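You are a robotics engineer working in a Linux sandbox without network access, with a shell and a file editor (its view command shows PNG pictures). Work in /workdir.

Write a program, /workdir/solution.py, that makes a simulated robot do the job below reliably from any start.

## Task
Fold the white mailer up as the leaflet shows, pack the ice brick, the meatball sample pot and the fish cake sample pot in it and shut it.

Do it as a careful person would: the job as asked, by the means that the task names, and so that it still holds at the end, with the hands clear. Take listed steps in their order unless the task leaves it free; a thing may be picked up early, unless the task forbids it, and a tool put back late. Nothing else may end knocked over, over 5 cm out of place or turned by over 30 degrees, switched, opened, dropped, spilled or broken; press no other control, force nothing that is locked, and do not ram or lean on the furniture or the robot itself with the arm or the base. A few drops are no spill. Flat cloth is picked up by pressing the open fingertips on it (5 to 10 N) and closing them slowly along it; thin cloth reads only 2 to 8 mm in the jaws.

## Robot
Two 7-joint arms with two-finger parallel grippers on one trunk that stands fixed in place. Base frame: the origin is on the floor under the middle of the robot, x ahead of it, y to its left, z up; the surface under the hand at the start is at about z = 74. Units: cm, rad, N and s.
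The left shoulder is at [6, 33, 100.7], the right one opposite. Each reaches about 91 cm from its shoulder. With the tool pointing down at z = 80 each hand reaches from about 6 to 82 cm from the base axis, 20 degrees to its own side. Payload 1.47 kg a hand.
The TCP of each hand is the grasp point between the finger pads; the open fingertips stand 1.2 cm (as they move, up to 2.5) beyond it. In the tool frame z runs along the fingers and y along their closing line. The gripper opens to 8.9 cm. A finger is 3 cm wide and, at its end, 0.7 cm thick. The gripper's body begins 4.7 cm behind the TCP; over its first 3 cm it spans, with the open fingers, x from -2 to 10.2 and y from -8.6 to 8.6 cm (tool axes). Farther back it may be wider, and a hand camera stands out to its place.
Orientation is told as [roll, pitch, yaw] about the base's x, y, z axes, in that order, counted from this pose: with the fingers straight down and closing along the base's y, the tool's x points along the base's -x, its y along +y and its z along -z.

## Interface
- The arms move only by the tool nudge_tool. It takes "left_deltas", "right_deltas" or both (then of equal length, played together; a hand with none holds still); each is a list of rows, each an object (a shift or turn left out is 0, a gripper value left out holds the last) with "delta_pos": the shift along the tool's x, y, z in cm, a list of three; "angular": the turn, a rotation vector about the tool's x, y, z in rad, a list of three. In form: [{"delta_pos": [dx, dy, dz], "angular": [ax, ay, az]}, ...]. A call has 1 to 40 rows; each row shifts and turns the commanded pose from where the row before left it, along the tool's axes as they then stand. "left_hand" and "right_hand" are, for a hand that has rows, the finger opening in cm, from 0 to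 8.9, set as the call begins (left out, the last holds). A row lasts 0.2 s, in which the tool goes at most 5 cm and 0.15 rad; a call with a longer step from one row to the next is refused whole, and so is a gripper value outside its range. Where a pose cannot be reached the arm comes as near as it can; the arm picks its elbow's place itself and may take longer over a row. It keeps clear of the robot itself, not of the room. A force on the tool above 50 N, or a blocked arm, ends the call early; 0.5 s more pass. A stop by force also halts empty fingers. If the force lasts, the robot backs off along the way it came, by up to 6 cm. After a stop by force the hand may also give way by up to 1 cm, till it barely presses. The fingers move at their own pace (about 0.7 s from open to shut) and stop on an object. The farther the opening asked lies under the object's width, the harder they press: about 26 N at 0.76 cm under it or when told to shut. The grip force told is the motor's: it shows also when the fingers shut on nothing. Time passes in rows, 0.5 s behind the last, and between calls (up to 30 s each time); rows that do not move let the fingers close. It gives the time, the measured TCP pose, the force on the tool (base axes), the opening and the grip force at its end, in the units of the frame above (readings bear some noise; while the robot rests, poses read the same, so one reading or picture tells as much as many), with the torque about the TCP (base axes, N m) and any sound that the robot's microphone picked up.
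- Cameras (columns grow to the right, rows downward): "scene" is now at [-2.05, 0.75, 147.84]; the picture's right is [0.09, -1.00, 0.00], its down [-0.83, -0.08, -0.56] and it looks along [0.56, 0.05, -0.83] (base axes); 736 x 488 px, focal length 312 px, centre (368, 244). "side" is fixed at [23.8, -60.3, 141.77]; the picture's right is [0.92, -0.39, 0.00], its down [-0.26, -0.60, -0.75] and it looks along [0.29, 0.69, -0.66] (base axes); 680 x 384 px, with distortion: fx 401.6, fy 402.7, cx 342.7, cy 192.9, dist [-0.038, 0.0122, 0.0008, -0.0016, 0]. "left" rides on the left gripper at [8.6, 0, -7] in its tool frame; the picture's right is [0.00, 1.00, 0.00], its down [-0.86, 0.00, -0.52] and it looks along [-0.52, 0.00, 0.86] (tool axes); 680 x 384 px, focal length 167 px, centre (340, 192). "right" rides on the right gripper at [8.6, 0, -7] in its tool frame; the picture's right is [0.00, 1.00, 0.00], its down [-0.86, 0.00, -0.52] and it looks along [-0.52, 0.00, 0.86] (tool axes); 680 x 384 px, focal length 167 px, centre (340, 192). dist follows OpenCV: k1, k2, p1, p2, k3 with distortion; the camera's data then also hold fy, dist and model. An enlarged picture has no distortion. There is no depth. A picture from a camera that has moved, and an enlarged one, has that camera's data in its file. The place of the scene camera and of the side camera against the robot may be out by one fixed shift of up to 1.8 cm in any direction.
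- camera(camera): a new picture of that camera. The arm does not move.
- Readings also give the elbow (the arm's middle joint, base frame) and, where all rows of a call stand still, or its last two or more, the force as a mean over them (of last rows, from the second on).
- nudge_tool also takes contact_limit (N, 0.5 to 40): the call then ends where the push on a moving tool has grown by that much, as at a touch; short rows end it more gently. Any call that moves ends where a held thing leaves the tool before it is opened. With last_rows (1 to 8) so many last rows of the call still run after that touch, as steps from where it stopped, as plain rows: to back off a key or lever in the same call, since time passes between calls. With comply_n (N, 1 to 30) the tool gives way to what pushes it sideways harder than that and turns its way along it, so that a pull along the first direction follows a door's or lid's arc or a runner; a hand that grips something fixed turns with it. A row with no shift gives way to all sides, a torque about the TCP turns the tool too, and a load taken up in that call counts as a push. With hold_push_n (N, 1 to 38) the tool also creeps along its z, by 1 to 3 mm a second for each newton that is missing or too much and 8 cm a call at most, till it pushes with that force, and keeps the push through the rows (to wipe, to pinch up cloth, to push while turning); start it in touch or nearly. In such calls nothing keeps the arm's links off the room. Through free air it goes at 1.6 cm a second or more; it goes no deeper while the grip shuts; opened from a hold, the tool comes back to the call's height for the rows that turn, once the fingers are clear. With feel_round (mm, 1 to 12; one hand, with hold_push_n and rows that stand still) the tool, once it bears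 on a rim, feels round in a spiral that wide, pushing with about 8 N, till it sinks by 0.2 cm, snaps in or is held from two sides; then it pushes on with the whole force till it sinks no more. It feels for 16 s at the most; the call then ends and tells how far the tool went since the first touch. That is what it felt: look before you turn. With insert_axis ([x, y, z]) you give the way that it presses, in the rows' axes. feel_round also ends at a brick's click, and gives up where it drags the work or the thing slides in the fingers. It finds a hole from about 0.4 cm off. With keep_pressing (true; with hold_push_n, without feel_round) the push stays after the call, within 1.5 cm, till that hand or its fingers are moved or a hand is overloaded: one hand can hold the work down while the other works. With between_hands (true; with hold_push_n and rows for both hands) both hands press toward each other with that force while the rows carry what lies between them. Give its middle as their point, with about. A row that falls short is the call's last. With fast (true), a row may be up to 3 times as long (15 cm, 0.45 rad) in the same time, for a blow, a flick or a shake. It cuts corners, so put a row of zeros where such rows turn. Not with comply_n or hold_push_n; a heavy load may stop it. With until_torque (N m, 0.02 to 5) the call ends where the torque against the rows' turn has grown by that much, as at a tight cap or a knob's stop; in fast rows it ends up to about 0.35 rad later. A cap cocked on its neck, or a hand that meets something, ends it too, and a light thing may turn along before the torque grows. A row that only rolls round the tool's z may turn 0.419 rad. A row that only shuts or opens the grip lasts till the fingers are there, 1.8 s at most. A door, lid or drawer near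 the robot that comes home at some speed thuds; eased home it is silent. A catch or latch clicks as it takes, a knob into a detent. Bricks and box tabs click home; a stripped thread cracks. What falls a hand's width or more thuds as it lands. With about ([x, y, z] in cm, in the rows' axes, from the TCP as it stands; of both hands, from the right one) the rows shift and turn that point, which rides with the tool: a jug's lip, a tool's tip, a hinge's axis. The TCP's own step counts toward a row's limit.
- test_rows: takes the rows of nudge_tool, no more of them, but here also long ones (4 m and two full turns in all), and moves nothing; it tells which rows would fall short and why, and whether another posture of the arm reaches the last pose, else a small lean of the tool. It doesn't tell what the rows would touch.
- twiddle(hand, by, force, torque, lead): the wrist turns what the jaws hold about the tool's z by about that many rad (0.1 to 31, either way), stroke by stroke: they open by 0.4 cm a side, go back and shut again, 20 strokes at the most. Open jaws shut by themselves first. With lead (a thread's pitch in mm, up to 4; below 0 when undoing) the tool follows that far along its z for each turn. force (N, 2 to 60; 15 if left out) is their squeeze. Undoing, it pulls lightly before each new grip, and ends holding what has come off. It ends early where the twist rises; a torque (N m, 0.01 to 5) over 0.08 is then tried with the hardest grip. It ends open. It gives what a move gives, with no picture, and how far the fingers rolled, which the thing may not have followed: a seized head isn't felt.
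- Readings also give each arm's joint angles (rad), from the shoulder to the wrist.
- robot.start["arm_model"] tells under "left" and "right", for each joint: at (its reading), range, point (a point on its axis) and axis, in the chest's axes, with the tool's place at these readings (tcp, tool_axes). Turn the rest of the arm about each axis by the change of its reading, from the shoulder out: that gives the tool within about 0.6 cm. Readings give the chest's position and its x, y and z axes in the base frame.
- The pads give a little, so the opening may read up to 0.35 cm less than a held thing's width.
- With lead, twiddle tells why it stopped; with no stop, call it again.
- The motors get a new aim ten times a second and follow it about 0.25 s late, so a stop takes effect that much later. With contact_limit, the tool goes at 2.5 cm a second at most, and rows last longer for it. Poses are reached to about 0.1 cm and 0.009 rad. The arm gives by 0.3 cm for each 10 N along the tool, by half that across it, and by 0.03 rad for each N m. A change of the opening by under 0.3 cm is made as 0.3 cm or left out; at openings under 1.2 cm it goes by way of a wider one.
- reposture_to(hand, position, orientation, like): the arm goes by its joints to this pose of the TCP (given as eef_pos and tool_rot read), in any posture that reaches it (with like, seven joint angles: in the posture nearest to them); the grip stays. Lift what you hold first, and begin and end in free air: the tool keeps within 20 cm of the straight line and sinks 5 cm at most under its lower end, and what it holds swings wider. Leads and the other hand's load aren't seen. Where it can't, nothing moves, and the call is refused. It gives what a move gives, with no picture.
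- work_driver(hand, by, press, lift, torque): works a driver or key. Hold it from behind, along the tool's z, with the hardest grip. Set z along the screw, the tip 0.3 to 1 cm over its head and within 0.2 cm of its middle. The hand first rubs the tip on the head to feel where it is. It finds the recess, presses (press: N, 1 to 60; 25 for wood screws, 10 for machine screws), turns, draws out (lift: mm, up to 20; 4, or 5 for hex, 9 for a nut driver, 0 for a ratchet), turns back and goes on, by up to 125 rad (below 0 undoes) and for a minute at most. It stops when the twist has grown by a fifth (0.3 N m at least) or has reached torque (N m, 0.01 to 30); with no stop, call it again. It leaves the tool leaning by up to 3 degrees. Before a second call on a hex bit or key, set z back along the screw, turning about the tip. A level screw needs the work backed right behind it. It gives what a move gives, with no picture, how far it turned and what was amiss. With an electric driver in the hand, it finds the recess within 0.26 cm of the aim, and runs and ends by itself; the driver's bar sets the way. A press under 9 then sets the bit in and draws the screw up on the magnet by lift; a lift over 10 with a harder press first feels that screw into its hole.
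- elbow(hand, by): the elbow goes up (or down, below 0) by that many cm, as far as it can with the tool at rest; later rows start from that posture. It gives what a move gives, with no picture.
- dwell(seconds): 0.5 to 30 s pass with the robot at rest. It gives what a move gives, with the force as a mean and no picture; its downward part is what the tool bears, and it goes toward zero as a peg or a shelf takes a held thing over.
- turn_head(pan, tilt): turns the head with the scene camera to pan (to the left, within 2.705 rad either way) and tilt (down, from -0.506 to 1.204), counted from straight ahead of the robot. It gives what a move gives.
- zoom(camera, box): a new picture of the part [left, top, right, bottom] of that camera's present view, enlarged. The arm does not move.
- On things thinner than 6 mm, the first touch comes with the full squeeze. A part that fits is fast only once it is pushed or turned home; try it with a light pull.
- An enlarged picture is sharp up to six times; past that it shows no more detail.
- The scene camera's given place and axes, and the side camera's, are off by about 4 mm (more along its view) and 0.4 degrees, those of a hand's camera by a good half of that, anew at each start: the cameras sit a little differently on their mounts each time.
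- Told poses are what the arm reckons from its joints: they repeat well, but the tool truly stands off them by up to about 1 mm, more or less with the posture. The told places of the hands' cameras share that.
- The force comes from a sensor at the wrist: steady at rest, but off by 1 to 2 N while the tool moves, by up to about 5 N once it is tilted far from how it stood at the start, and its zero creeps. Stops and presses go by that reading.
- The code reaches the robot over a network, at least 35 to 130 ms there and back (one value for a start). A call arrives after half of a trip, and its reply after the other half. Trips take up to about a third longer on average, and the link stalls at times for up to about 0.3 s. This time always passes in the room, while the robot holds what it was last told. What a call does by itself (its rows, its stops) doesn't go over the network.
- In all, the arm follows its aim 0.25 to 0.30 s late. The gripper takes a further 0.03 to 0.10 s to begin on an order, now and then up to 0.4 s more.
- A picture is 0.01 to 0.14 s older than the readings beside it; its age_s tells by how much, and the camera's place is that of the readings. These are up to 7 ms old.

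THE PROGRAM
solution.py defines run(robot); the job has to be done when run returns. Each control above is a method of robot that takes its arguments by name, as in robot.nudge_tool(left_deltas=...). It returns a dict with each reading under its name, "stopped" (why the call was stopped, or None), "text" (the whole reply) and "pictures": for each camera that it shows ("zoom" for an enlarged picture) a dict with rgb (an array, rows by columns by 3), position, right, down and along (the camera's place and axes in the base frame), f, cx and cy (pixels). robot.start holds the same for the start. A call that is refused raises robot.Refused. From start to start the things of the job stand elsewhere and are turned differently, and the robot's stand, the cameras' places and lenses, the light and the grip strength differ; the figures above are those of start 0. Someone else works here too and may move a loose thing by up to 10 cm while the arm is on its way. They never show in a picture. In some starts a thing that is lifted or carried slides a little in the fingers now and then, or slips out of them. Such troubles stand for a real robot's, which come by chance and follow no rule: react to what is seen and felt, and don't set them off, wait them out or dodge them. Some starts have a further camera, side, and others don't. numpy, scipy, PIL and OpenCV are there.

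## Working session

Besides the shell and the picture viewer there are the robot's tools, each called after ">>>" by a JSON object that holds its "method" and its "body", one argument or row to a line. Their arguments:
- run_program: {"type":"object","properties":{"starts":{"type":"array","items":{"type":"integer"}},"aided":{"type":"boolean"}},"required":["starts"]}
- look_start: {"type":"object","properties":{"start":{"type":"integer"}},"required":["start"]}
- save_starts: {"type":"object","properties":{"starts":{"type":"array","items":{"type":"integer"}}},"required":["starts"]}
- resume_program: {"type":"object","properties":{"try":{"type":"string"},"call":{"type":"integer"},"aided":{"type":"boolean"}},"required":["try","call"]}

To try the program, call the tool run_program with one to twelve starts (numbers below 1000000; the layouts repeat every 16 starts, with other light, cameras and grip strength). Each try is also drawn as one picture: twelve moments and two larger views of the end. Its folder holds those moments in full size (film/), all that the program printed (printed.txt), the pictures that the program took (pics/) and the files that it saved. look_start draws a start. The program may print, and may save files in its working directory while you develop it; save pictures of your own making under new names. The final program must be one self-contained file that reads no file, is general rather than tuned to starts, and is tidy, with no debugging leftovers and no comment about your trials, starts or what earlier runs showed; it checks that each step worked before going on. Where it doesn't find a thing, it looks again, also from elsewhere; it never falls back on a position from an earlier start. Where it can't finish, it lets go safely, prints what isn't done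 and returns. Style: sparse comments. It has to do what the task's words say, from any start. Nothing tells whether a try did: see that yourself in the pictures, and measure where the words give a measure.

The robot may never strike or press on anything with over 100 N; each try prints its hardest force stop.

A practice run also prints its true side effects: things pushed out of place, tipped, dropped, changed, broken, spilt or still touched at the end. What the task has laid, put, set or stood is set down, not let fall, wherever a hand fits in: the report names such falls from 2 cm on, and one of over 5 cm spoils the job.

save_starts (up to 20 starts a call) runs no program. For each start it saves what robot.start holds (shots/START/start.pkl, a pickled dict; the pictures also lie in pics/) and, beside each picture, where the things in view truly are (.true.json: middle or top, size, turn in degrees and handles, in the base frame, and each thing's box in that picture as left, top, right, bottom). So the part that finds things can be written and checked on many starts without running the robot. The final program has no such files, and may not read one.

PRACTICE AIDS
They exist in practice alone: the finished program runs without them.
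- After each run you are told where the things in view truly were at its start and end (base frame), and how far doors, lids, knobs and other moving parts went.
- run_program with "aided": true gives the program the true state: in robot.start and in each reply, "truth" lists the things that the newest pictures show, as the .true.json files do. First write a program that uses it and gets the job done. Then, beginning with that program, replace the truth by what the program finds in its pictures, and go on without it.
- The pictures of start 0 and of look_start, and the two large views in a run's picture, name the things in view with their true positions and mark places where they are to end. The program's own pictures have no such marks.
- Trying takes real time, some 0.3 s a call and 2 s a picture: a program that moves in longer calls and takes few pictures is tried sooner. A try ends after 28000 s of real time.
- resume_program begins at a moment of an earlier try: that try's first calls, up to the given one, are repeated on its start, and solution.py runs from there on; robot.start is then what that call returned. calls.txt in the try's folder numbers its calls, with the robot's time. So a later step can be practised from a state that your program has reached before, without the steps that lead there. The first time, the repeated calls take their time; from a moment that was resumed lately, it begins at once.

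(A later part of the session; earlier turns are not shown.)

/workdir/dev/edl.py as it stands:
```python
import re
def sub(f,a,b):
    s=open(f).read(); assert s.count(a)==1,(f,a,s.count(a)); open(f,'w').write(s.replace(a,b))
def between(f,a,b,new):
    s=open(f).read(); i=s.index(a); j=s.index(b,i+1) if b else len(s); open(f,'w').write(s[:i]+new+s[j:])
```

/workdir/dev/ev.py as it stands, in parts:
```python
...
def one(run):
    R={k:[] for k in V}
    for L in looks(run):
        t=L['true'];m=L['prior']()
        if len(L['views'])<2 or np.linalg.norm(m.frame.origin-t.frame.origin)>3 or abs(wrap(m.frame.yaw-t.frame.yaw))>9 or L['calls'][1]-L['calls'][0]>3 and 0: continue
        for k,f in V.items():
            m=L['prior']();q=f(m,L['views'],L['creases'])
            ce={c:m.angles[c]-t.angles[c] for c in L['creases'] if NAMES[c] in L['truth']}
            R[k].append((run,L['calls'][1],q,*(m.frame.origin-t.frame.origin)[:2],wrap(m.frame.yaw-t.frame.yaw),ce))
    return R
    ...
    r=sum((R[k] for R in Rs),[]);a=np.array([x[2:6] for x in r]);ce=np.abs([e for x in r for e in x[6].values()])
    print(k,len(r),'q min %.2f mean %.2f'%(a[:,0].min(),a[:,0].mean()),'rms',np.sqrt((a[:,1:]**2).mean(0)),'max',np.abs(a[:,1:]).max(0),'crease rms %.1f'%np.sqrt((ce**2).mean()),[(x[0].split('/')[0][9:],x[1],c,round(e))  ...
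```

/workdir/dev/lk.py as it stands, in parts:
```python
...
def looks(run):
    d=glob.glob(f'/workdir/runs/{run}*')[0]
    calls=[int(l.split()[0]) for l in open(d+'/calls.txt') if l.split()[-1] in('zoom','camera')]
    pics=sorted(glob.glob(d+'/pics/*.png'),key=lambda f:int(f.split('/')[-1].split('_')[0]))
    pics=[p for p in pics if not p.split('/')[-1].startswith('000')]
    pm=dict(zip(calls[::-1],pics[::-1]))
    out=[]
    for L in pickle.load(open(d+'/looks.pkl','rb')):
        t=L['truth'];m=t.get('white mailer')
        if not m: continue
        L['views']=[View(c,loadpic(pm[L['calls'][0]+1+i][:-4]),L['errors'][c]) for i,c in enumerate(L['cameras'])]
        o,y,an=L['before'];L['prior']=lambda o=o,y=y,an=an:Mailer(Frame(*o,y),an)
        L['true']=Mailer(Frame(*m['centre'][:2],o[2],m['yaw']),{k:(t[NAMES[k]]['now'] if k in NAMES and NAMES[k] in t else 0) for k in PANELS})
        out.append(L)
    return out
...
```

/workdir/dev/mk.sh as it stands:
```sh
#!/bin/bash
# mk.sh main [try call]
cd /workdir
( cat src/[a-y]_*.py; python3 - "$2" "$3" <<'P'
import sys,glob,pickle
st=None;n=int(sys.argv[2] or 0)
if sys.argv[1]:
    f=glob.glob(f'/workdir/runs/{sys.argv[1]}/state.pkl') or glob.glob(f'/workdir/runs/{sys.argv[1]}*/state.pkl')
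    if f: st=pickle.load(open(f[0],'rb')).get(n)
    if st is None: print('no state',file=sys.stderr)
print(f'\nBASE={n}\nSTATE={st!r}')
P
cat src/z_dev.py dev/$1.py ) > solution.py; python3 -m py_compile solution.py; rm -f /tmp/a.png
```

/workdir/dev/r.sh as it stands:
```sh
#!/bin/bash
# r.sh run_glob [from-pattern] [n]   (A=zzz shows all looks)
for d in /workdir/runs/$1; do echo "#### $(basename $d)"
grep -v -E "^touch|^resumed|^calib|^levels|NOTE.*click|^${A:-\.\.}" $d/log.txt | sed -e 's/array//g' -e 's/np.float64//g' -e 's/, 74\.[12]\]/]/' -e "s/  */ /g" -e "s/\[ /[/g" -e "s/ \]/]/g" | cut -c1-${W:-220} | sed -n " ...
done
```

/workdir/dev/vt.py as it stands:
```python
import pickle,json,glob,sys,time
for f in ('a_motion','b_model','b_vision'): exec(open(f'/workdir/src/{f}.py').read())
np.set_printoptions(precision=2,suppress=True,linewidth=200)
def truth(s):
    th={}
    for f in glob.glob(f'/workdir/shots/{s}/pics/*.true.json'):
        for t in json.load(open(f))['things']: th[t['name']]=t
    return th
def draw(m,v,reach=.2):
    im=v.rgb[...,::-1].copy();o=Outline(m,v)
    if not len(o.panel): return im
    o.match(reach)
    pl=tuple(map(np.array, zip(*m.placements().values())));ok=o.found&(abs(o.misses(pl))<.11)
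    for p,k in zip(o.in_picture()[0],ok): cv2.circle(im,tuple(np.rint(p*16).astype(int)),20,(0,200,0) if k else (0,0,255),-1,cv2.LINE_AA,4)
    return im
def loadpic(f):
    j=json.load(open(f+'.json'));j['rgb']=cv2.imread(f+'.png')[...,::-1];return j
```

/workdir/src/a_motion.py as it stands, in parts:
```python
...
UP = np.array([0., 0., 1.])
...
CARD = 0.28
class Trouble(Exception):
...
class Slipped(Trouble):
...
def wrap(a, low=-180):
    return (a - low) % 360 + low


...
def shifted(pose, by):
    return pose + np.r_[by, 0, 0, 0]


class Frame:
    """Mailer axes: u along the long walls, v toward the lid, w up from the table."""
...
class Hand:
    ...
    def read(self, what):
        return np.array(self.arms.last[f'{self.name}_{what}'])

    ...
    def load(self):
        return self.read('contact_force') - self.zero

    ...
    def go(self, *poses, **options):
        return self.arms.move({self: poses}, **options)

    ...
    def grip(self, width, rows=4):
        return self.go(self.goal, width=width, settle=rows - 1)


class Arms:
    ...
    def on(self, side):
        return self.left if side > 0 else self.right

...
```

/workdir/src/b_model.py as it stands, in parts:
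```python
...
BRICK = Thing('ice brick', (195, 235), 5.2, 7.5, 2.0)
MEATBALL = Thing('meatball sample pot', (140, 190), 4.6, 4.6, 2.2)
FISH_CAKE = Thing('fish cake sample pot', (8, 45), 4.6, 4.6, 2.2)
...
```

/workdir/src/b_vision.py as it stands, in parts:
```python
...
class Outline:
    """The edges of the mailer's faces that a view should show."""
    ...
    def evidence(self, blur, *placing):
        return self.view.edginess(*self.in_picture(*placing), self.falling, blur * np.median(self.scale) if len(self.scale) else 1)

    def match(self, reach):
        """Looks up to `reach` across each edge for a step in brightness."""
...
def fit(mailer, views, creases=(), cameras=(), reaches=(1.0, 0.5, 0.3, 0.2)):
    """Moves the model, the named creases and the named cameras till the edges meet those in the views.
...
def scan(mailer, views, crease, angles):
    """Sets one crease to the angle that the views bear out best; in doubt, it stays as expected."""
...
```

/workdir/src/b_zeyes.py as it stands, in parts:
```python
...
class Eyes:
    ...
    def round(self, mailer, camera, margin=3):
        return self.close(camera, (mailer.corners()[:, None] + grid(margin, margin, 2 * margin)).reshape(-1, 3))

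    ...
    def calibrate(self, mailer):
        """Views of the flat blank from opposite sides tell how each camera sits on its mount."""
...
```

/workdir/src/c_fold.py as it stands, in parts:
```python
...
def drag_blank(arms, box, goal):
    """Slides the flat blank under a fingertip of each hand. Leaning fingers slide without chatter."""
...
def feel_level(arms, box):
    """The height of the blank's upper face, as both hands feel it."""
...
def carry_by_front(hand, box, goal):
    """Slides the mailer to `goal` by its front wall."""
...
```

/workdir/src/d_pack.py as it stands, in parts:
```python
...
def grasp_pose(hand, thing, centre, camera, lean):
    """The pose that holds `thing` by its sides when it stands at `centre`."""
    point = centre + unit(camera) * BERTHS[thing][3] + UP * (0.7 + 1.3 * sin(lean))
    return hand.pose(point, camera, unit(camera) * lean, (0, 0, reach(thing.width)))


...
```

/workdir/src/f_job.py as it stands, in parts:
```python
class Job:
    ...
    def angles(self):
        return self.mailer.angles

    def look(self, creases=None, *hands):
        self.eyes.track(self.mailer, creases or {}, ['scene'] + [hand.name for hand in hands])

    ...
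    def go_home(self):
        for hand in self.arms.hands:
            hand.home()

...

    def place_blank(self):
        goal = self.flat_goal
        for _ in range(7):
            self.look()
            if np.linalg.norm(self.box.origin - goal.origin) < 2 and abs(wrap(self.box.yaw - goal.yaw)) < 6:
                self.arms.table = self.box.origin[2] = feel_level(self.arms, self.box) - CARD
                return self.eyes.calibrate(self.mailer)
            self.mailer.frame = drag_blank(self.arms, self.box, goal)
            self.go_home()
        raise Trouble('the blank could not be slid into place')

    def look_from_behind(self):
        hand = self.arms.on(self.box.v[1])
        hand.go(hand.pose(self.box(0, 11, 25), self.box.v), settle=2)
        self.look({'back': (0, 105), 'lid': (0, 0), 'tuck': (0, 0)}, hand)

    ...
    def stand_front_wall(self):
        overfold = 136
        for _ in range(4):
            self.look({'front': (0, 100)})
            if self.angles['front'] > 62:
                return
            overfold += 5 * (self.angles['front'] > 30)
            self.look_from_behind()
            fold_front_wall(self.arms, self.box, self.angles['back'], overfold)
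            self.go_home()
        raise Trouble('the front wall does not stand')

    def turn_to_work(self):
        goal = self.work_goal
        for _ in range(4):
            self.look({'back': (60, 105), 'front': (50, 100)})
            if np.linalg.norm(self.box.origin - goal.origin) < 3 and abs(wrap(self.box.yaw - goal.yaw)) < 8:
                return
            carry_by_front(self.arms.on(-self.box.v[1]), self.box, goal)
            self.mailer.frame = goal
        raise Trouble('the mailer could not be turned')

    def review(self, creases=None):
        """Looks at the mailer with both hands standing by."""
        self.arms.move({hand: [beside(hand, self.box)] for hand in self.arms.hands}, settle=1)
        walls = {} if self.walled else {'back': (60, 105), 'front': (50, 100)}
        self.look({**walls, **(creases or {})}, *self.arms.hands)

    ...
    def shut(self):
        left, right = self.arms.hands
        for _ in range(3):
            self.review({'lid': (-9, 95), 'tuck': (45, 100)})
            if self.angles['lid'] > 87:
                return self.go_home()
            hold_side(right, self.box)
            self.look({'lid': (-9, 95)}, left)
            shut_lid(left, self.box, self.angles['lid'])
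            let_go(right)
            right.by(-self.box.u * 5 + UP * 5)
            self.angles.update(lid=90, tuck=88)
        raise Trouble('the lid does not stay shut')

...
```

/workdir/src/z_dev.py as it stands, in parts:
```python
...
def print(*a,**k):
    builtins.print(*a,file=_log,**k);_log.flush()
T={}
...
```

View /tmp/a.png

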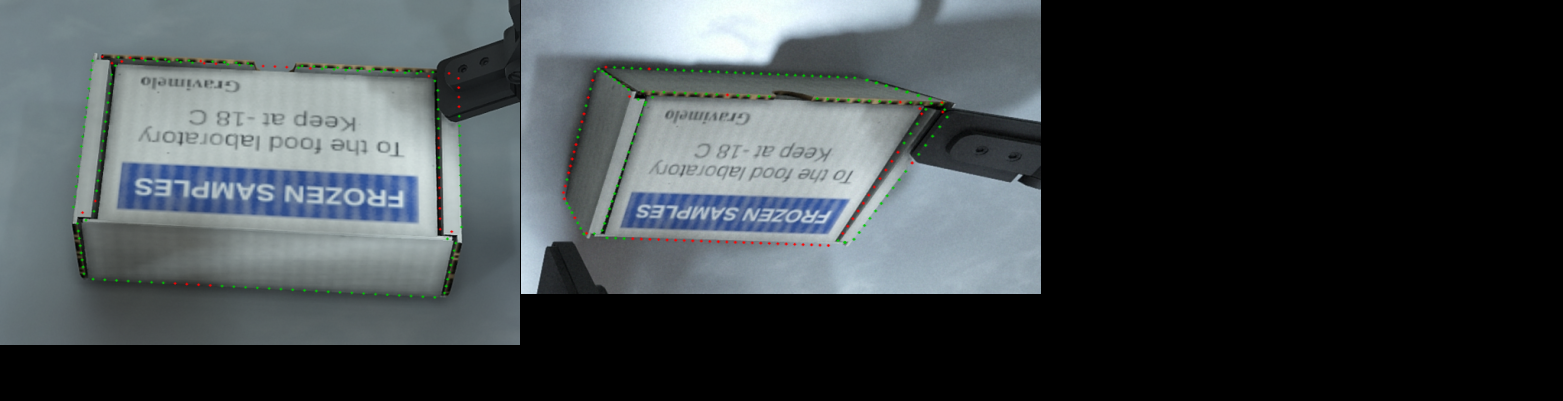

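```bash
cd /workdir && cat > /tmp/e1.py <<'E'
exec(open('/workdir/dev/edl.py').read())
F='/workdir/src/f_job.py'
sub(F,"self.review({'lid': (-9, 95), 'tuck': (45, 100)})","self.review({'lid': (-9, 78), 'tuck': (45, 100)})")
sub(F,"if self.angles['lid'] > 87:","if self.angles['lid'] > 86:")
sub(F,"self.look({'lid': (-9, 95)}, left)","self.look({'lid': (-9, 78)}, left)")
sub(F,"self.angles.update(lid=90, tuck=88)","self.angles.update(lid=91, tuck=88)")
E
python3 /tmp/e1.py; cat > /tmp/t.py <<'E'
exec(open('/workdir/dev/lk.py').read())
for r in sorted(glob.glob('/workdir/runs/076_*'))+['075_start3','075_start4','075_start9','075_start10']:
    out=[]
    for L in [L for L in looks(os.path.basename(r)) if len(L['views'])==3 and L['true'].angles['lid']>80 and 'tuck' in L['creases']][:2]:
        m=L['prior']();m.angles.update(lid=91,tuck=88);vs=L['views']
        fit(m,vs,['back'],reaches=(1.2,.6));scan(m,vs,'lid',np.arange(-9,79,3));scan(m,vs,'tuck',np.arange(45,101,3))
        q=fit(m,vs,['lid','tuck','back'],reaches=(.8,.5,.3,.2));out.append('%.1f %.1f %.1f q%.2f'%(m.angles['lid'],m.angles['back'],m.angles['tuck'],q))
    print(r[-7:],out)
E
sed -i '1i import os' /tmp/t.py; python3 /tmp/t.py; for x in "075_start1 389" "075_start13 339" "076_start31 375"; do set -- $x; grep -A7 "^$2 STOP" runs/$1/log.txt | cut -c1-150; done
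```

```text
start16 ['89.7 94.7 83.6 q0.59', '89.8 95.0 83.9 q0.60']
start18 ['91.4 93.0 83.2 q0.76']
start21 ['90.8 93.0 85.5 q0.80', '82.8 92.7 88.3 q0.73']
start22 ['91.3 93.2 83.8 q0.75', '91.6 93.2 83.3 q0.74']
start24 ['91.5 92.9 84.6 q0.73']
start27 ['82.2 93.0 89.1 q0.71', '82.0 93.3 89.0 q0.75']
start28 ['90.8 93.1 85.0 q0.75', '90.4 93.4 85.3 q0.78']
start31 ['91.6 93.2 84.2 q0.69']
_start3 ['91.0 93.4 85.1 q0.62']
_start4 ['87.9 93.9 87.2 q0.60']
_start9 ['90.3 93.5 85.6 q0.64']
start10 ['90.8 93.8 83.9 q0.62']
389 STOP stopped in row 5 (left hand): the held thing left the tool; the commanded pose is now the measured o
.. 392 spot meat (array([60.32, 45.95]), 3) ('err', array([ 0.02, -0.05]), 101.0)
.. 394 spot meat (array([60.24, 46.04]), 1) ('err', array([-0.06,  0.04]), 101.0)
!! 411 look [53.59  0.01] 90.1 q=0.48 err [-0.21  0.11] 0.1 
.. 412 spot ice  (array([53.18, -4.13]), 1) ('err', array([-0.12,  0.07]), 91.0)
.. 412 spot meat (array([51.26,  2.18]), 1) ('err', array([-0.04,  0.08]), 100.0)
.. 412 spot fish None None
packed [2.18 2.34]
339 STOP stopped in row 14 (right hand): the held thing left the tool; the commanded pose is now the measured
!! 343 look [47.38  0.33] 88.3 q=0.62 err [-0.32 -0.07] -0.7 
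.. 344 spot ice  None None
.. 344 spot meat None None
.. 344 spot fish None None
.. 347 spot ice  (array([ 49.03, -20.33]), 1) ('err', array([-0.07, -0.03]), 91.0)
.. 349 spot ice  (array([ 49.02, -20.39]), 1) ('err', array([-0.08, -0.09]), 91.0)
.. 366 look [47.43 -0.09] 88.3 q=0.64 err [-0.27  0.01] -0.7 
375 STOP stopped in row 13 (left hand): the held thing left the tool; the commanded pose is now the measured 
.. 379 look [46.22 -0.5 ] 90.0 q=0.86 err [0.12 0.  ] 0.0 
.. 380 spot ice  (array([45.45, -4.52]), 1) ('err', array([-0.05, -0.02]), -90.0)
.. 380 spot meat None None
.. 380 spot fish None None
.. 383 spot meat (array([51.82, 19.41]), -2) ('err', array([-0.08,  0.01]), 149.0)
.. 385 spot meat (array([51.96, 19.48]), 10) ('err', array([0.06, 0.08]), 149.0)
.. 398 look [46.22 -0.49] 90.0 q=0.85 err [0.12 0.01] 0.0 
```

```bash
cd /workdir && sed -i "s#d=glob.glob(f'/workdir/runs/{run}\*')\[0\]#d=sorted(glob.glob(f'/workdir/runs/{run}*'))[0]#" dev/lk.py && sed -i "s#^runs=.*#runs=[os.path.basename(d) for d in sorted(glob.glob('/workdir/runs/'+sys.argv[1]))]#; s#if len(L\['views'\])<2 or#if len(L['views'])<2 or not any(b-a>55 for a,b in L['creases'].values()) or L['calls'][1]>560 or#" dev/ev.py && cat > /tmp/v.py <<'E'
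def scan3(mailer, views, crease, angles, part):
    expected=mailer.angles[crease]
    def ev(angle):
        mailer.angles[crease] = angle
        return np.concatenate([Outline(mailer, view).evidence(.2) for view in views])
    A=[expected,*angles];E=[ev(a) for a in A]
    bias=part*max(e.mean() for e in E)
    B.append(bias)
    mailer.angles[crease]=A[np.argmax([(e-bias).sum()-min(abs(a-expected)/10,3) for a,e in zip(A,E)])]
B=[]
def mk3(part):
    def f(m,views,creases):
        extra=['back']
        fit(m, views, extra, reaches=(1.2, 0.6))
        for name, (low, high) in creases.items():
            if name=='lid' and high>80: high=78
            scan3(m, views, name, np.arange(low, high + 1, 1.5 if name == 'back' else 3),part)
        return fit(m, views, list(dict.fromkeys([*creases,*extra])), reaches=(0.8, 0.5, 0.3, 0.2))
    return f
V={'.45':mk3(.45),'.6':mk3(.6)}
E
sed -i "s/if abs(e)>6\])/if abs(e)>(5 if c=='lid' else 13)])/" dev/ev.py; time python3 dev/ev.py '07[56]_*' /tmp/v.py
```

```text
.45 284 q min 0.41 mean 0.66 rms [0.12 0.08 0.35] max [0.31 0.24 0.98] crease rms 5.8 [('1', 515, 'lid', -59), ('1', 515, 'tuck', 13), ('10', 506, 'lid', -76), ('10', 506, 'tuck', 14), ('13', 491, 'lid', -31), ('13', 491, 'tuck', 18), ('3', 491, 'lid', -43), ('4', 117, 'lid', 5), ('4', 543, 'lid', -34), ('4', 543, 'tuck', -20), ('9', 508, 'lid', -72), ('16', 555, 'lid', -6), ('27', 521, 'lid', -6), ('27', 552, 'lid', -9)]
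.6 284 q min 0.41 mean 0.66 rms [0.12 0.08 0.36] max [0.31 0.24 0.98] crease rms 5.9 [('1', 515, 'lid', -30), ('1', 515, 'tuck', 19), ('10', 506, 'lid', -104), ('13', 491, 'lid', -31), ('13', 491, 'tuck', 18), ('3', 491, 'lid', -18), ('4', 117, 'lid', 5), ('4', 474, ('wing', 1), -31), ('4', 482, ('wing', 1), -37), ('4', 543, 'lid', -34), ('4', 543, 'tuck', -20), ('9', 508, 'lid', -39), ('16', 555, 'lid', -6), ('18', 439, ('wing', 1), -24), ('27', 515, 'lid', -18), ('27', 521, 'lid', -6), ('27', 552, 'lid', -9), ('28', 439, ('wing', 1), -27)]
real	4m11.783s
user	8m5.944s
sys	0m2.157s
```

```bash
cd /workdir && cat > /tmp/t.py <<'E'
import os
exec(open('/workdir/dev/lk.py').read())
for r in sorted(glob.glob('/workdir/runs/076_*'))+['075_start1','075_start4','075_start9']:
    out=[]
    for L in [L for L in looks(os.path.basename(r)) if len(L['views'])==3 and L['true'].angles['lid']>80 and 'tuck' in L['creases']][:3]:
        s=''
        for a in (91,84,77,60):
            m=L['prior']();m.angles.update(lid=a,tuck=88,back=91);vs=L['views']
            q=fit(m,vs,['lid'],reaches=(.8,.5,.3,.2));s+=' %.0f:%.2f'%(m.angles['lid'],q)
        out.append(s)
    print(r[-7:],' |'.join(out))
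E
python3 /tmp/t.py
```

```text
start16  92:0.60 89:0.63 89:0.63 53:0.53 | 92:0.59 89:0.63 89:0.61 53:0.54 | 92:0.58 89:0.60 89:0.59 54:0.54
start18  92:0.70 89:0.54 85:0.51 52:0.61
start21  93:0.75 88:0.70 81:0.61 54:0.57 | 93:0.77 88:0.70 81:0.67 54:0.62 | 93:0.79 88:0.71 82:0.66 53:0.61
start22  93:0.63 89:0.64 83:0.59 55:0.55 | 93:0.64 89:0.68 84:0.55 53:0.56
start24  94:0.66 89:0.62 84:0.57 52:0.54
start27  93:0.70 88:0.69 84:0.66 53:0.58 | 94:0.75 88:0.70 83:0.66 55:0.57 | 93:0.72 88:0.63 83:0.63 54:0.57
start28  92:0.62 88:0.64 88:0.63 54:0.57 | 91:0.70 88:0.63 83:0.59 55:0.58 | 90:0.72 89:0.70 81:0.62 56:0.56
start31  92:0.62 89:0.68 82:0.63 54:0.57
_start1  93:0.59 89:0.60 89:0.60 53:0.48
_start4  91:0.62 87:0.61 87:0.61 54:0.52
_start9  92:0.66 89:0.66 84:0.60 54:0.50
```

```bash
cd /workdir && cat > /tmp/e1.py <<'E'
exec(open('/workdir/dev/edl.py').read())
F='/workdir/src/f_job.py'
sub(F,"self.review({'lid': (-9, 78), 'tuck': (45, 100)})","self.review({'lid': (-9, 66), 'tuck': (45, 100)})")
sub(F,"if self.angles['lid'] > 86:","if self.angles['lid'] > 85:")
sub(F,"self.look({'lid': (-9, 78)}, left)","self.look({'lid': (-9, 66)}, left)")
E
python3 /tmp/e1.py; cat > dev/mv.py <<'E'
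import re,sys,glob,numpy as np,pickle
for d in sorted(glob.glob('/workdir/runs/'+sys.argv[1])):
    last={};out=[]
    for l in open(d+'/log.txt'):
        m=re.match(r'.. (\d+) spot (\w+) +\(array\(\[(.*?)\]',l)
        if m:
            p=np.array(m.group(3).split(','),float);k=m.group(2)
            if k in last and last[k] is not None and np.linalg.norm(p-last[k])>2 and abs(p[1])>9: out.append((m.group(1),k,(p-last[k]).round().tolist()))
            last[k]=p
        m=re.match(r'park (\w{3,4})\w* .*\[(.*)\]',l)
        if m: last[m.group(1)]=np.array(m.group(2).split(),float)[:2]
        if 'left the tool' in l and 'STOP' in l: out.append(l.split()[0]+' slip')
    for L in pickle.load(open(d+'/looks.pkl','rb')):
        t=L['truth'].get('white mailer')
        if t and np.linalg.norm(L['before'][0][:2]-t['centre'][:2])>2: out.append((L['calls'][0],'mailer',(t['centre'][:2]-L['before'][0][:2]).round().tolist()))
    print(d[14:],out)
E
python3 dev/mv.py '07[56]_*'
```

```text
075_start1 ['389 slip']
075_start10 []
075_start13 ['339 slip', ('347', 'ice', [-3.0, 25.0])]
075_start3 ['470 slip']
075_start4 []
075_start9 [(60, 'mailer', [2.0, 2.0])]
076_start16 []
076_start18 ['471 slip']
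076_start21 []
076_start22 []
076_start24 ['456 slip', (45, 'mailer', [2.0, -1.0])]
076_start27 []
076_start28 [('17', 'ice', [-5.0, -7.0])]
076_start31 ['375 slip', ('383', 'meat', [-13.0, -21.0]), (61, 'mailer', [1.0, -2.0])]
```

```bash
cd /workdir && cat > /tmp/e1.py <<'E'
exec(open('/workdir/dev/edl.py').read())
F='/workdir/src/f_job.py'
between(F,'    def place_blank','    def look_from_behind','''    def stands_at(self, goal, distance, angle):
        return np.linalg.norm(self.box.origin - goal.origin) < distance and abs(wrap(self.box.yaw - goal.yaw)) < angle

    def place_blank(self):
        level = None
        for _ in range(9):
            self.look()
            if not self.stands_at(self.flat_goal, 3 if level else 2, 8 if level else 6):
                self.mailer.frame, level = drag_blank(self.arms, self.box, self.flat_goal), None
                self.go_home()
            elif level:
                self.arms.table = self.box.origin[2] = level - CARD
                return self.eyes.calibrate(self.mailer)
            else:
                level = feel_level(self.arms, self.box)
        raise Trouble('the blank could not be slid into place')

''')
sub(F,'''        goal = self.work_goal
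        for _ in range(4):
''','''        for _ in range(4):
''')
sub(F,'''            if np.linalg.norm(self.box.origin - goal.origin) < 3 and abs(wrap(self.box.yaw - goal.yaw)) < 8:
                return
            carry_by_front(self.arms.on(-self.box.v[1]), self.box, goal)
            self.mailer.frame = goal
''','''            if self.stands_at(self.work_goal, 3, 8):
                return
            carry_by_front(self.arms.on(-self.box.v[1]), self.box, self.work_goal)
            self.mailer.frame = Frame(*self.work_goal.origin[:2], self.arms.table, self.work_goal.yaw)
''')
E
python3 /tmp/e1.py; cat > dev/fault.py <<'E'
VERBOSE=False;CHEAT=False;STOP=None
SETS={99:(['walk','under','ear','r113','wing','lid 63'],{}),
 -33:(['132','tip','tilt','pinch ','tuck','lid 45'],{}),
 31:([],{BRICK:(-5,-1.2,6.3),MEATBALL:(5,-1.2,6.3),FISH_CAKE:(3,0,3.5)}),
 57:(['dragged','over','down','pinched'],{BRICK:(-10.5,-1.3,6.3),MEATBALL:(8.2,-1.3,6.3),FISH_CAKE:(9.2,-1.3,6.3)})}
FS=[]
def faults():
    if not FS: FS.extend(SETS[int(round(T['white mailer']['yaw']))])
    return FS
_sv=Job.survey
def _s2(self):
    _sv(self);faults()
Job.survey=_s2
def sh(A,tag='',only=None):
    for f in faults()[0]:
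        if tag==f or f in('pinch ','pinched') and tag.startswith(f):
            FS[0].remove(f);raise Trouble('injected '+f)
_stow=Job.stow
def _st(self,hand,thing,lean):
    d=faults()[1].pop(thing,None)
    if not d: return _stow(self,hand,thing,lean)
    box=self.box;s=hand.side
    over=lambda p,h:grasp_pose(hand,thing,box(*p,CARD+h),-box.v,lean)
    hand.go(shifted(hand.goal,UP*6.6),over((s*18,-2),6.6),over(d[:2],6.3),over(d[:2],d[2]),step=3)
    hand.grip(thing.width+.6);print('dropped',thing.name);raise Slipped('injected')
Job.stow=_st
E
dev/mk.sh fault
```

```text
(no output)
```

>>> {"method": "run_program", "body": {
  "starts": [16,18,22,24],
  "aided": true
}}

```text
start 16: the program ran to its end; ended at 1112 s after 621 calls; force stops 0; side effects: none; picture: runs/077_start16/film.png
truly, at the start (base frame, cm): white mailer middle [52.0, 7.2, 74.1], turned 99.0 degrees; ice brick middle [47.2, -28.3, 75.0], turned 64.0 degrees; white mailer inside top [51.6, 7.1, 74.3], turned 99.0 degrees; meatball sample pot middle [39.6, 48.1, 75.1], turned -134.0 degrees; fish cake sample pot middle [42.9, 34.2, 75.1], turned 141.0 degrees; white mailer right inner wall middle [49.3, 24.9, 74.1], turned to 0.0 degrees (shut 90.0, open 0.0); white mailer right wall top middle [49.8, 22.0, 74.1], turned to -0.0 degrees (shut 90.0, open 0.0); white mailer right outer wall middle [50.2, 19.0, 74.1], turned to -0.0 degrees (shut 90.0, open 0.0); white mailer right back ear middle [42.8, 17.1, 74.1], turned to 0.0 degrees (shut 90.0, open 0.0); white mailer right front ear middle [57.9, 19.4, 74.1], turned to -0.0 degrees (shut 90.0, open 0.0); white mailer right lid wing middle [35.2, 14.8, 74.1], turned to 0.0 degrees (shut 90.0, open 0.0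); white mailer left lid wing middle [38.2, -5.2, 74.1], turned to 0.0 degrees (shut 90.0, open 0.0); white mailer left back ear middle [46.2, -5.1, 74.1], turned to 0.0 degrees (shut 90.0, open 0.0); white mailer back wall middle [44.3, 6.0, 74.1], turned to -0.0 degrees (shut 90.0, open 0.0); white mailer lid middle [36.8, 4.8, 74.1], turned to -0.0 degrees (shut 90.0, open 0.0); white mailer tuck flap middle [29.6, 3.7, 74.1], turned to -0.0 degrees (shut 90.0, open 0.0)
truly, at the end (base frame, cm): white mailer middle [46.0, -0.7, 74.1], turned 85.0 degrees; ice brick middle [45.2, -4.8, 75.3], turned 86.0 degrees; white mailer inside top [45.6, -0.7, 74.3], turned 85.0 degrees; meatball sample pot middle [43.8, 1.5, 75.4], turned -169.0 degrees; fish cake sample pot middle [48.0, 3.3, 75.4], turned 135.0 degrees; white mailer left wall top middle [45.2, -9.7, 79.4], turned to 94.7 degrees (shut 90.0, open 0.0); white mailer right wall top middle [46.7, 8.3, 79.5], turned to 89.2 degrees (shut 90.0, open 0.0); white mailer left outer wall middle [45.2, -10.1, 76.8], turned to 89.5 degrees (shut 90.0, open 0.0); white mailer left back ear middle [42.4, -9.5, 76.6], turned to 89.4 degrees (shut 90.0, open 0.0); white mailer left inner wall middle [45.2, -9.4, 76.8], turned to 84.5 degrees (shut 90.0, open 0.0); white mailer left lid wing middle [45.3, -8.6, 77.3], turned to 98.9 degrees (shut 90.0, open 0.0); white mailer left front ear middle [48.2, -10.0, 76.7], turned to 89.4 degrees (shut 90.0, open 0.0); white mailer right back ear middle [43.8, 8.5, 76.6], turned to 89.4 degrees (shut 90.0, open 0.0); white mailer right outer wall middle [46.7, 8.6, 76.8], turned to 89.5 degrees (shut 90.0, open 0.0); white mailer right inner wall middle [46.7, 7.9, 76.9],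 turned to 90.1 degrees (shut 90.0, open 0.0); white mailer right lid wing middle [46.6, 7.2, 77.3], turned to 96.2 degrees (shut 90.0, open 0.0)
truly, parts that move: white mailer right inner wall turns from 90 (shut) to 0 (open) degrees: 0 at the start, 0 to 108 on the way, 90.1 at the end; white mailer right wall top turns from 90 (shut) to 0 (open) degrees: -0 at the start, -0 to 99.4 on the way, 89.2 at the end; white mailer right outer wall turns from 90 (shut) to 0 (open) degrees: -0 at the start, -0 to 90.5 on the way, 89.5 at the end; white mailer right back ear turns from 90 (shut) to 0 (open) degrees: 0 at the start, -27.8 to 157.8 on the way, 89.4 at the end; white mailer right front ear turns from 90 (shut) to 0 (open) degrees: -0 at the start, -0 to 153.3 on the way, 89.4 at the end; white mailer right lid wing turns from 90 (shut) to 0 (open) degrees: 0 at the start, 0 to 161.6 on the way, 96.2 at the end; white mailer left lid wing turns from 90 (shut) to 0 (open) degrees: 0 at the start, -1.2 to 166.1 on the way, 98.9 at the end; white mailer left back ear turns from 90 (shut) to 0 (open) degrees: 0 at the start, -27.8 to 154.1 on the way, 89.4 at the end

start 18: the program ran to its end; ended at 743 s after 405 calls; force stops 0; side effects: none; picture: runs/077_start18/film.png
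truly, at the start (base frame, cm): white mailer middle [58.2, 0.4, 74.1], turned -33.0 degrees; ice brick middle [46.6, -21.0, 75.0], turned -139.0 degrees; white mailer inside top [58.5, 0.8, 74.3], turned -33.0 degrees; meatball sample pot middle [57.7, 32.4, 75.1], turned 135.0 degrees; fish cake sample pot middle [39.6, 27.7, 75.1], turned -141.0 degrees; white mailer front wall middle [54.0, -6.1, 74.1], turned to 0.0 degrees (shut 90.0, open 0.0); white mailer left front ear middle [44.7, 0.2, 74.1], turned to -0.0 degrees (shut 90.0, open 0.0); white mailer left lid wing middle [58.4, 19.0, 74.1], turned to 0.0 degrees (shut 90.0, open 0.0); white mailer left back ear middle [53.1, 13.0, 74.1], turned to 0.0 degrees (shut 90.0, open 0.0); white mailer left inner wall middle [43.3, 10.3, 74.1], turned to -0.0 degrees (shut 90.0, open 0.0); white mailer right front ear middle [63.4, -12.1, 74.1], turned to -0.0 degrees (shut 90.0, open 0.0); white mailer left wall top middle [45.7, 8.7, 74.1], turned to -0.0 degrees (shut 90.0, open 0.0); white mailer left outer wall middle [48.2, 7.0, 74.1], turned to -0.0 degrees (shut 90.0, open 0.0); white mailer right outer wall middle [68.3, -6.2, 74.1], turned to -0.0 degrees (shut 90.0, open 0.0); white mailer back wall middle [62.6, 7.0, 74.1], turned to -0.0 degrees (shut 90.0, open 0.0); white mailer lid middle [66.8, 13.3, 74.1], turned to -0.0 degrees (shut 90.0, open 0.0)
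truly, at the end (base frame, cm): white mailer middle [40.1, 0.2, 74.1], turned -36.0 degrees; ice brick middle [63.6, -24.0, 75.0], turned -90.0 degrees; white mailer inside top [40.4, 0.5, 74.3], turned -36.0 degrees; meatball sample pot middle [64.2, 39.1, 75.1], turned 135.0 degrees; fish cake sample pot middle [39.1, 44.0, 75.1], turned -141.0 degrees; white mailer left lid wing middle [37.2, 13.5, 80.7], turned to -1.2 degrees (shut 90.0, open 0.0); white mailer tuck flap middle [43.8, 5.4, 87.2], turned to 28.6 degrees (shut 90.0, open 0.0); white mailer left back ear middle [35.4, 12.9, 75.0], turned to 0.5 degrees (shut 90.0, open 0.0); white mailer lid middle [45.4, 7.6, 80.7], turned to 85.2 degrees (shut 90.0, open 0.0); white mailer right front ear middle [44.8, -12.5, 74.2], turned to 0.9 degrees (shut 90.0, open 0.0); white mailer left inner wall middle [25.6, 10.7, 74.1], turned to -0.1 degrees (shut 90.0, open 0.0); white mailer left wall top middle [27.9, 9.0, 74.2], turned to -0.1 degrees (shut 90.0, open 0.0); white mailer back wall middle [44.6, 6.5, 75.0], turned to 18.2 degrees (shut 90.0, open 0.0); white mailer left outer wall middle [30.4, 7.2, 74.2], turned to 0.1 degrees (shut 90.0, open 0.0); white mailer front wall middle [35.6, -6.1, 74.2], turned to 0.2 degrees (shut 90.0, open 0.0); white mailer right inner wall middle [54.7, -10.2, 74.2], turned to -0.0 degrees (shut 90.0, open 0.0)
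truly, parts that move: white mailer front wall turns from 90 (shut) to 0 (open) degrees: 0 at the start, -1.2 to 1.4 on the way, 0.2 at the end; white mailer left front ear turns from 90 (shut) to 0 (open) degrees: -0 at the start, -0 to 1.4 on the way, 1 at the end; white mailer left lid wing turns from 90 (shut) to 0 (open) degrees: 0 at the start, -5.8 to 0.4 on the way, -1.2 at the end; white mailer left back ear turns from 90 (shut) to 0 (open) degrees: 0 at the start, 0 to 0.7 on the way, 0.5 at the end; white mailer left inner wall turns from 90 (shut) to 0 (open) degrees: -0 at the start, -0.1 to -0 on the way, -0.1 at the end; white mailer right front ear turns from 90 (shut) to 0 (open) degrees: -0 at the start, -0 to 1.2 on the way, 0.9 at the end; white mailer left wall top turns from 90 (shut) to 0 (open) degrees: -0 at the start, -0.1 to -0 on the way, -0.1 at the end; white mailer left outer wall turns from 90 (shut) to 0 (open) degrees: -0 at the start, -0 to 0.7 on the way, 0.1 at the end

start 22: the program ran to its end; ended at 1166 s after 876 calls; force stops 0; side effects: sample ice was dropped, not set down; ice brick was let fall 6 cm into its place; picture: runs/077_start22/film.png
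truly, at the start (base frame, cm): white mailer middle [51.9, 0.0, 74.1], turned 31.0 degrees; ice brick middle [56.1, -29.4, 75.0], turned -104.0 degrees; white mailer inside top [51.7, 0.3, 74.3], turned 31.0 degrees; meatball sample pot middle [57.2, 32.9, 75.1], turned 94.0 degrees; fish cake sample pot middle [60.9, 25.2, 75.1], turned 167.0 degrees; white mailer left front ear middle [46.3, -12.4, 74.1], turned to -0.0 degrees (shut 90.0, open 0.0); white mailer front wall middle [56.0, -6.7, 74.1], turned to 0.0 degrees (shut 90.0, open 0.0); white mailer tuck flap middle [40.1, 19.4, 74.1], turned to -0.0 degrees (shut 90.0, open 0.0); white mailer lid middle [43.9, 13.2, 74.1], turned to -0.0 degrees (shut 90.0, open 0.0); white mailer left outer wall middle [41.7, -6.3, 74.1], turned to -0.0 degrees (shut 90.0, open 0.0); white mailer left wall top middle [39.1, -7.8, 74.1], turned to -0.0 degrees (shut 90.0, open 0.0); white mailer right lid wing middle [52.5, 18.5, 74.1], turned to 0.0 degrees (shut 90.0, open 0.0); white mailer left inner wall middle [36.7, -9.4, 74.1], turned to -0.0 degrees (shut 90.0, open 0.0); white mailer right front ear middle [65.5, -0.7, 74.1], turned to -0.0 degrees (shut 90.0, open 0.0); white mailer back wall middle [47.8, 6.6, 74.1], turned to -0.0 degrees (shut 90.0, open 0.0); white mailer left lid wing middle [35.2, 7.9, 74.1], turned to 0.0 degrees (shut 90.0, open 0.0)
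truly, at the end (base frame, cm): white mailer middle [45.2, 3.8, 74.1], turned 98.0 degrees; ice brick middle [45.7, -0.5, 75.3], turned -82.0 degrees; white mailer inside top [44.8, 3.7, 74.3], turned 98.0 degrees; meatball sample pot middle [42.5, 5.2, 75.4], turned 161.0 degrees; fish cake sample pot middle [45.8, 8.0, 76.4], turned -126.0 degrees; white mailer right lid wing middle [38.5, 13.0, 84.5], turned to 0.1 degrees (shut 90.0, open 0.0); white mailer right wall top middle [43.9, 12.7, 79.4], turned to 94.8 degrees (shut 90.0, open 0.0); white mailer left lid wing middle [41.4, -7.0, 84.5], turned to 0.3 degrees (shut 90.0, open 0.0); white mailer tuck flap middle [39.7, 3.0, 91.7], turned to -0.5 degrees (shut 90.0, open 0.0); white mailer right outer wall middle [43.9, 13.0, 76.8], turned to 89.5 degrees (shut 90.0, open 0.0); white mailer right back ear middle [41.0, 12.3, 76.7], turned to 89.4 degrees (shut 90.0, open 0.0); white mailer right inner wall middle [44.0, 12.3, 76.8], turned to 84.4 degrees (shut 90.0, open 0.0); white mailer right front ear middle [46.8, 13.1, 76.6], turned to 89.4 degrees (shut 90.0, open 0.0); white mailer lid middle [39.9, 3.0, 84.4], turned to -1.0 degrees (shut 90.0, open 0.0); white mailer left wall top middle [46.5, -5.2, 79.5], turned to 88.7 degrees (shut 90.0, open 0.0); white mailer left back ear middle [43.6, -5.6, 76.7], turned to 89.4 degrees (shut 90.0, open 0.0)
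truly, parts that move: white mailer left front ear turns from 90 (shut) to 0 (open) degrees: -0 at the start, -0.1 to 157 on the way, 89.4 at the end; white mailer front wall turns from 90 (shut) to 0 (open) degrees: 0 at the start, 0 to 132.4 on the way, 90.3 at the end; white mailer tuck flap turns from 90 (shut) to 0 (open) degrees: -0 at the start, -0.5 to 2.9 on the way, -0.5 at the end; white mailer lid turns from 90 (shut) to 0 (open) degrees: -0 at the start, -3.5 to 8 on the way, -1 at the end; white mailer left outer wall turns from 90 (shut) to 0 (open) degrees: -0 at the start, -0 to 90.5 on the way, 89.5 at the end; white mailer left wall top turns from 90 (shut) to 0 (open) degrees: -0 at the start, -0 to 99.1 on the way, 88.7 at the end; white mailer right lid wing turns from 90 (shut) to 0 (open) degrees: 0 at the start, 0 to 0.2 on the way, 0.1 at the end; white mailer left inner wall turns from 90 (shut) to 0 (open) degrees: -0 at the start, -0 to 108.9 on the way, 90.5 at the end

start 24: the program ran to its end; ended at 892 s after 547 calls; force stops 1, the hardest at 50 N; side effects: meatball sample pot was let fall 4 cm into its place; picture: runs/077_start24/film.png
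truly, at the start (base frame, cm): white mailer middle [51.5, 2.0, 74.1], turned 57.0 degrees; ice brick middle [62.5, -19.9, 75.0], turned -37.0 degrees; white mailer inside top [51.1, 2.2, 74.3], turned 57.0 degrees; meatball sample pot middle [67.2, 25.5, 75.1], turned 176.0 degrees; fish cake sample pot middle [41.1, 28.1, 75.1], turned 156.0 degrees; white mailer left inner wall middle [41.9, -13.1, 74.1], turned to 0.0 degrees (shut 90.0, open 0.0); white mailer left wall top middle [43.4, -10.7, 74.1], turned to -0.0 degrees (shut 90.0, open 0.0); white mailer left outer wall middle [45.0, -8.1, 74.1], turned to -0.0 degrees (shut 90.0, open 0.0); white mailer left front ear middle [51.9, -11.6, 74.1], turned to -0.0 degrees (shut 90.0, open 0.0); white mailer left back ear middle [39.0, -3.4, 74.1], turned to 0.0 degrees (shut 90.0, open 0.0); white mailer front wall middle [58.0, -2.2, 74.1], turned to 0.0 degrees (shut 90.0, open 0.0); white mailer left lid wing middle [33.0, 1.8, 74.1], turned to 0.0 degrees (shut 90.0, open 0.0); white mailer back wall middle [44.9, 6.2, 74.1], turned to -0.0 degrees (shut 90.0, open 0.0); white mailer right lid wing middle [43.8, 18.8, 74.1], turned to 0.0 degrees (shut 90.0, open 0.0); white mailer right back ear middle [51.0, 15.6, 74.1], turned to 0.0 degrees (shut 90.0, open 0.0); white mailer lid middle [38.4, 10.3, 74.1], turned to -0.0 degrees (shut 90.0, open 0.0)
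truly, at the end (base frame, cm): white mailer middle [45.1, 3.8, 74.1], turned 85.0 degrees; ice brick middle [44.5, -1.9, 75.3], turned 88.0 degrees; white mailer inside top [44.7, 3.8, 74.3], turned 85.0 degrees; meatball sample pot middle [42.9, 10.1, 75.4], turned -179.0 degrees; fish cake sample pot middle [41.0, 44.0, 75.1], turned 156.0 degrees; white mailer left lid wing middle [39.0, -5.9, 84.5], turned to 0.3 degrees (shut 90.0, open 0.0); white mailer right lid wing middle [40.7, 14.3, 84.5], turned to 0.1 degrees (shut 90.0, open 0.0); white mailer right wall top middle [45.8, 12.7, 79.5], turned to 87.1 degrees (shut 90.0, open 0.0); white mailer left wall top middle [44.3, -5.2, 79.4], turned to 93.2 degrees (shut 90.0, open 0.0); white mailer right front ear middle [48.7, 12.5, 76.6], turned to 89.4 degrees (shut 90.0, open 0.0); white mailer right outer wall middle [45.8, 13.1, 76.8], turned to 89.5 degrees (shut 90.0, open 0.0); white mailer left outer wall middle [44.3, -5.6, 76.8], turned to 89.5 degrees (shut 90.0, open 0.0); white mailer left front ear middle [47.2, -5.5, 76.6], turned to 89.4 degrees (shut 90.0, open 0.0); white mailer right inner wall middle [45.8, 12.4, 76.9], turned to 92.1 degrees (shut 90.0, open 0.0); white mailer left inner wall middle [44.3, -4.9, 76.8], turned to 86.0 degrees (shut 90.0, open 0.0); white mailer right back ear middle [42.9, 13.0, 76.7], turned to 89.4 degrees (shut 90.0, open 0.0)
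truly, parts that move: white mailer left inner wall turns from 90 (shut) to 0 (open) degrees: 0 at the start, 0 to 109.8 on the way, 86 at the end; white mailer left wall top turns from 90 (shut) to 0 (open) degrees: -0 at the start, -0 to 99.1 on the way, 93.2 at the end; white mailer left outer wall turns from 90 (shut) to 0 (open) degrees: -0 at the start, -0.1 to 90.5 on the way, 89.5 at the end; white mailer left front ear turns from 90 (shut) to 0 (open) degrees: -0 at the start, -0 to 153.4 on the way, 89.4 at the end; white mailer left back ear turns from 90 (shut) to 0 (open) degrees: 0 at the start, -25.4 to 157.1 on the way, 89.4 at the end; white mailer front wall turns from 90 (shut) to 0 (open) degrees: 0 at the start, 0 to 129.2 on the way, 90.5 at the end; white mailer left lid wing turns from 90 (shut) to 0 (open) degrees: 0 at the start, 0 to 0.5 on the way, 0.3 at the end; white mailer back wall turns from 90 (shut) to 0 (open) degrees: -0 at the start, -0.1 to 146.9 on the way, 89.4 at the end
```

```bash
cd /workdir && for s in 22 24; do echo "#### $s"; sed -n '/^== ice/,$p' runs/077_start$s/log.txt | grep -v "None None\|^touch\|SING\|NOTE.*click" | grep -v "^\.\. [0-9]* look" | sed -e 's/array//g' -e "s/  */ /g" | cut -c1-150 | head -44; done; W=150 dev/r.sh 077_start18 | head -16
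```

```text
#### 22
== ice_brick 348 628.3
.. 354 spot ice (([ 64.11, -21.97]), 1) ('err', ([-0.09, -0.07]), -89.0)
dropped ice brick
.. 364 spot ice (([46.56, -4.61]), 4) ('err', ([-0.14, 0.09]), -87.0)
.. 377 spot ice (([45.47, -3.16]), 2) ('err', ([-0.13, 0.04]), -89.0)
.. 393 spot ice (([45.41, -3.86]), 2) ('err', ([-0.19, 0.04]), -89.0)
packed [-3.94 0.37]
== sample_pot 394 683.2
.. 400 spot meat (([64.04, 39.94]), 0) ('err', ([ 0.04, -0.06]), 124.0)
dropped meatball sample pot
.. 410 spot ice (([45.4 , -3.93]), 1) ('err', ([-0.2 , -0.03]), -89.0)
.. 410 spot meat (([46.51, 5.68]), -1) ('err', ([-0.09, 0.08]), 153.0)
.. 423 spot ice (([45.39, -3.93]), 1) ('err', ([-0.21, -0.03]), -89.0)
.. 423 spot meat (([45.7 , 4.65]), 1) ('err', ([-0.1 , 0.05]), 153.0)
.. 436 spot ice (([45.37, -3.92]), 1) ('err', ([-0.23, -0.02]), -89.0)
.. 436 spot meat (([44.38, 3.03]), 0) ('err', ([-0.12, 0.03]), 153.0)
.. 451 spot ice (([45.44, -3.96]), 1) ('err', ([-0.16, 0.04]), -89.0)
.. 451 spot meat (([43.33, 2.01]), 7) ('err', ([-0.07, 0.11]), 154.0)
packed [1.95 2.37]
== sample_pot 452 755.8
.. 458 spot fish (([53.05, 44.01]), 2) ('err', ([0.05, 0.01]), 167.0)
dropped fish cake sample pot
.. 468 spot ice (([45.39, -3.97]), 2) ('err', ([-0.21, 0.03]), -89.0)
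.. 468 spot meat (([43.25, 1.99]), 2) ('err', ([-0.05, 0.09]), 154.0)
.. 483 spot fish (([47.63, 3.43]), 35) ('err', ([ 0.03, -0.37]), 134.0)
.. 485 spot fish (([47.41, 4.18]), 30) ('err', ([-0.19, 0.38]), 134.0)
.. 500 spot ice (([45.47, -3.57]), 2) ('err', ([-0.13, 0.03]), -88.0)
.. 500 spot meat (([43.27, 2.38]), 7) ('err', ([-0.13, 0.08]), 154.0)
packed [14. 0.]
.. 519 spot fish (([47.38, 3.73]), 20) ('err', ([-0.12, -0.47]), 142.0)
.. 521 spot fish (([47.36, 4.6 ]), 21) ('err', ([-0.14, 0.4 ]), 142.0)
.. 539 spot ice (([45.52, -3.37]), 2) ('err', ([-0.18, 0.03]), -88.0)
.. 539 spot meat (([43.11, 2.57]), 7) ('err', ([-0.09, 0.07]), 154.0)
packed [14. 0.]
.. 558 spot fish (([46.86, 4.65]), -14) ('err', ([-0.24, -0.35]), 138.0)
.. 560 spot fish (([46.97, 5.23]), 40) ('err', ([-0.13, 0.23]), 138.0)
.. 577 spot fish (([46.16, 5.26]), 20) ('err', ([-0.04, -0.14]), 141.0)
.. 591 spot fish (([46.2 , 5.39]), -10) ('err', ([ 0.1 , -0.01]), 141.0)
!! 593 spot fish (([46.66, 6.15]), 47) ('err', ([0.56, 0.75]), 141.0)
!! 598 spot fish (([46.31, 5.89]), 36) ('err', ([0.21, 0.49]), 141.0)
Trying to pack the fish cake sample pot: the fish cake sample pot could not be taken.
.. 622 spot ice (([45.17, -3.05]), 6) ('err', ([-0.13, 0.05]), -85.0)
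.. 622 spot meat (([42.36, 2.76]), 1) ('err', ([-0.04, 0.06]), 158.0)
packed [14. -0.]
#### 24
== ice_brick 364 677.7
.. 370 spot ice (([ 62.34, -19.72]), 52) ('err', ([-0.16, 0.18]), -37.0)
dropped ice brick
.. 383 spot ice (([ 42.58, -13.41]), 13) ('err', ([-0.12, 0.19]), 103.0)
.. 385 spot ice (([ 42.51, -13.5 ]), 13) ('err', ([-0.19, 0.1 ]), 103.0)
.. 390 spot ice (([ 42.54, -13.5 ]), 13) ('err', ([-0.16, 0.1 ]), 103.0)
394 STOP stopped in row 9 (right hand): the force on the tool passed its limit at 50 N (the readings are from
park ice brick [ 64. -30. 74.]
Trying to pack the ice brick: a move ended early: stopped in row 9 (right hand): the force on the tool passed its limit at 50 N (the readings are from
.. 411 spot ice (([ 64.02, -30.02]), -1) ('err', ([-0.08, 0.08]), 89.0)
.. 426 spot ice (([44.27, -1.67]), -4) ('err', ([-0.23, 0.13]), 86.0)
packed [-4.03 0.58]
== sample_pot 427 768.1
.. 433 spot meat (([64.04, 32.85]), -89) ('err', ([ 0.14, -0.15]), 176.0)
dropped meatball sample pot
.. 443 spot ice (([44.35, -1.83]), -4) ('err', ([-0.15, -0.03]), 86.0)
.. 450 spot meat (([46.07, 10.27]), 3) ('err', ([-0.63, 0.77]), 178.0)
.. 456 spot meat (([46.1, 10.4]), 2) ('err', ([-0.6, 0.9]), 178.0)
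.. 462 spot meat (([46.12, 10.13]), 56) ('err', ([-0.58, 0.63]), 178.0)
.. 468 spot meat (([46.13, 10.27]), 2) ('err', ([-0.57, 0.77]), 178.0)
.. 474 spot meat (([46.1 , 10.34]), 32) ('err', ([-0.6 , 0.84]), 178.0)
.. 480 spot meat (([46.1 , 10.24]), 63) ('err', ([-0.6 , 0.74]), 178.0)
Trying to pack the meatball sample pot: the meatball sample pot could not be taken.
.. 500 spot ice (([44.38, -1.83]), -4) ('err', ([-0.12, -0.03]), 86.0)
.. 518 spot ice (([44.42, -1.89]), -1) ('err', ([-0.08, 0.01]), 88.0)
packed [14. 0.]
Trying to pack the meatball sample pot: the meatball sample pot is not to be seen.
Traceback (most recent call last):
 File "solution.py", line 1731, in run
 if not J.attempt(name,step): print('GAVE UP');break
 ~~~~~~~~~^^^^^^^^^^^
 File "solution.py", line 1616, in attempt
 step()
 ~~~~^^
 File "solution.py", line 1554, in pack
 self.carry(thing, BERTHS[thing][2], self.stow)
 ~~~~~~~~~~^^^^^^^^^^^^^^^^^^^^^^^^^^^^^^^^^^^^
 File "solution.py", line 1323, in carry
 hand, held_at = self.take_again(thing) if self.is_packed(thing) else self.pick_up(thing, lean or 0)
 ~~~~~~~~~~~~~~^^^^^^^
 File "solution.py", line 1491, in is_packed
 return self.walled and np.all(np.abs(self.in_box(thing)) < (8, 4.5))
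 ~~~~~~~~~~~^^^^^^^
 File "solution.py", line 1488, in in_box
#### 077_start18
== things:0 
edge 33.0
== make_room:8 
!! 10 spot ice (([47. , -21.38]), -50) ('err', ([0.4 , -0.38]), -139.0)
park ice brick [64. -24. 74.]
14 STOP stopped in row 9 (right hand): the held thing left the tool; the commanded pose is now the measured 
!! 17 spot ice (([63.28, -24.05]), -2) ('err', ([0.38, -0.35]), -91.0)
park ice brick [64. -24. 74.]
park meatball sample pot [64. 39. 74.]
park fish cake sample pot [39. 44. 74.]
== blank_out:55 
!! 95 look [44.21 0.26] 356.9 q=0.99 err [-0.29 0.16] -0.1 
!! 96 look [44.2 0.26] 356.9 q=0.98 err [-0.3 0.16] -0.1 
== back_wall:117 
Trying to fold the back wall: injected 132.
```

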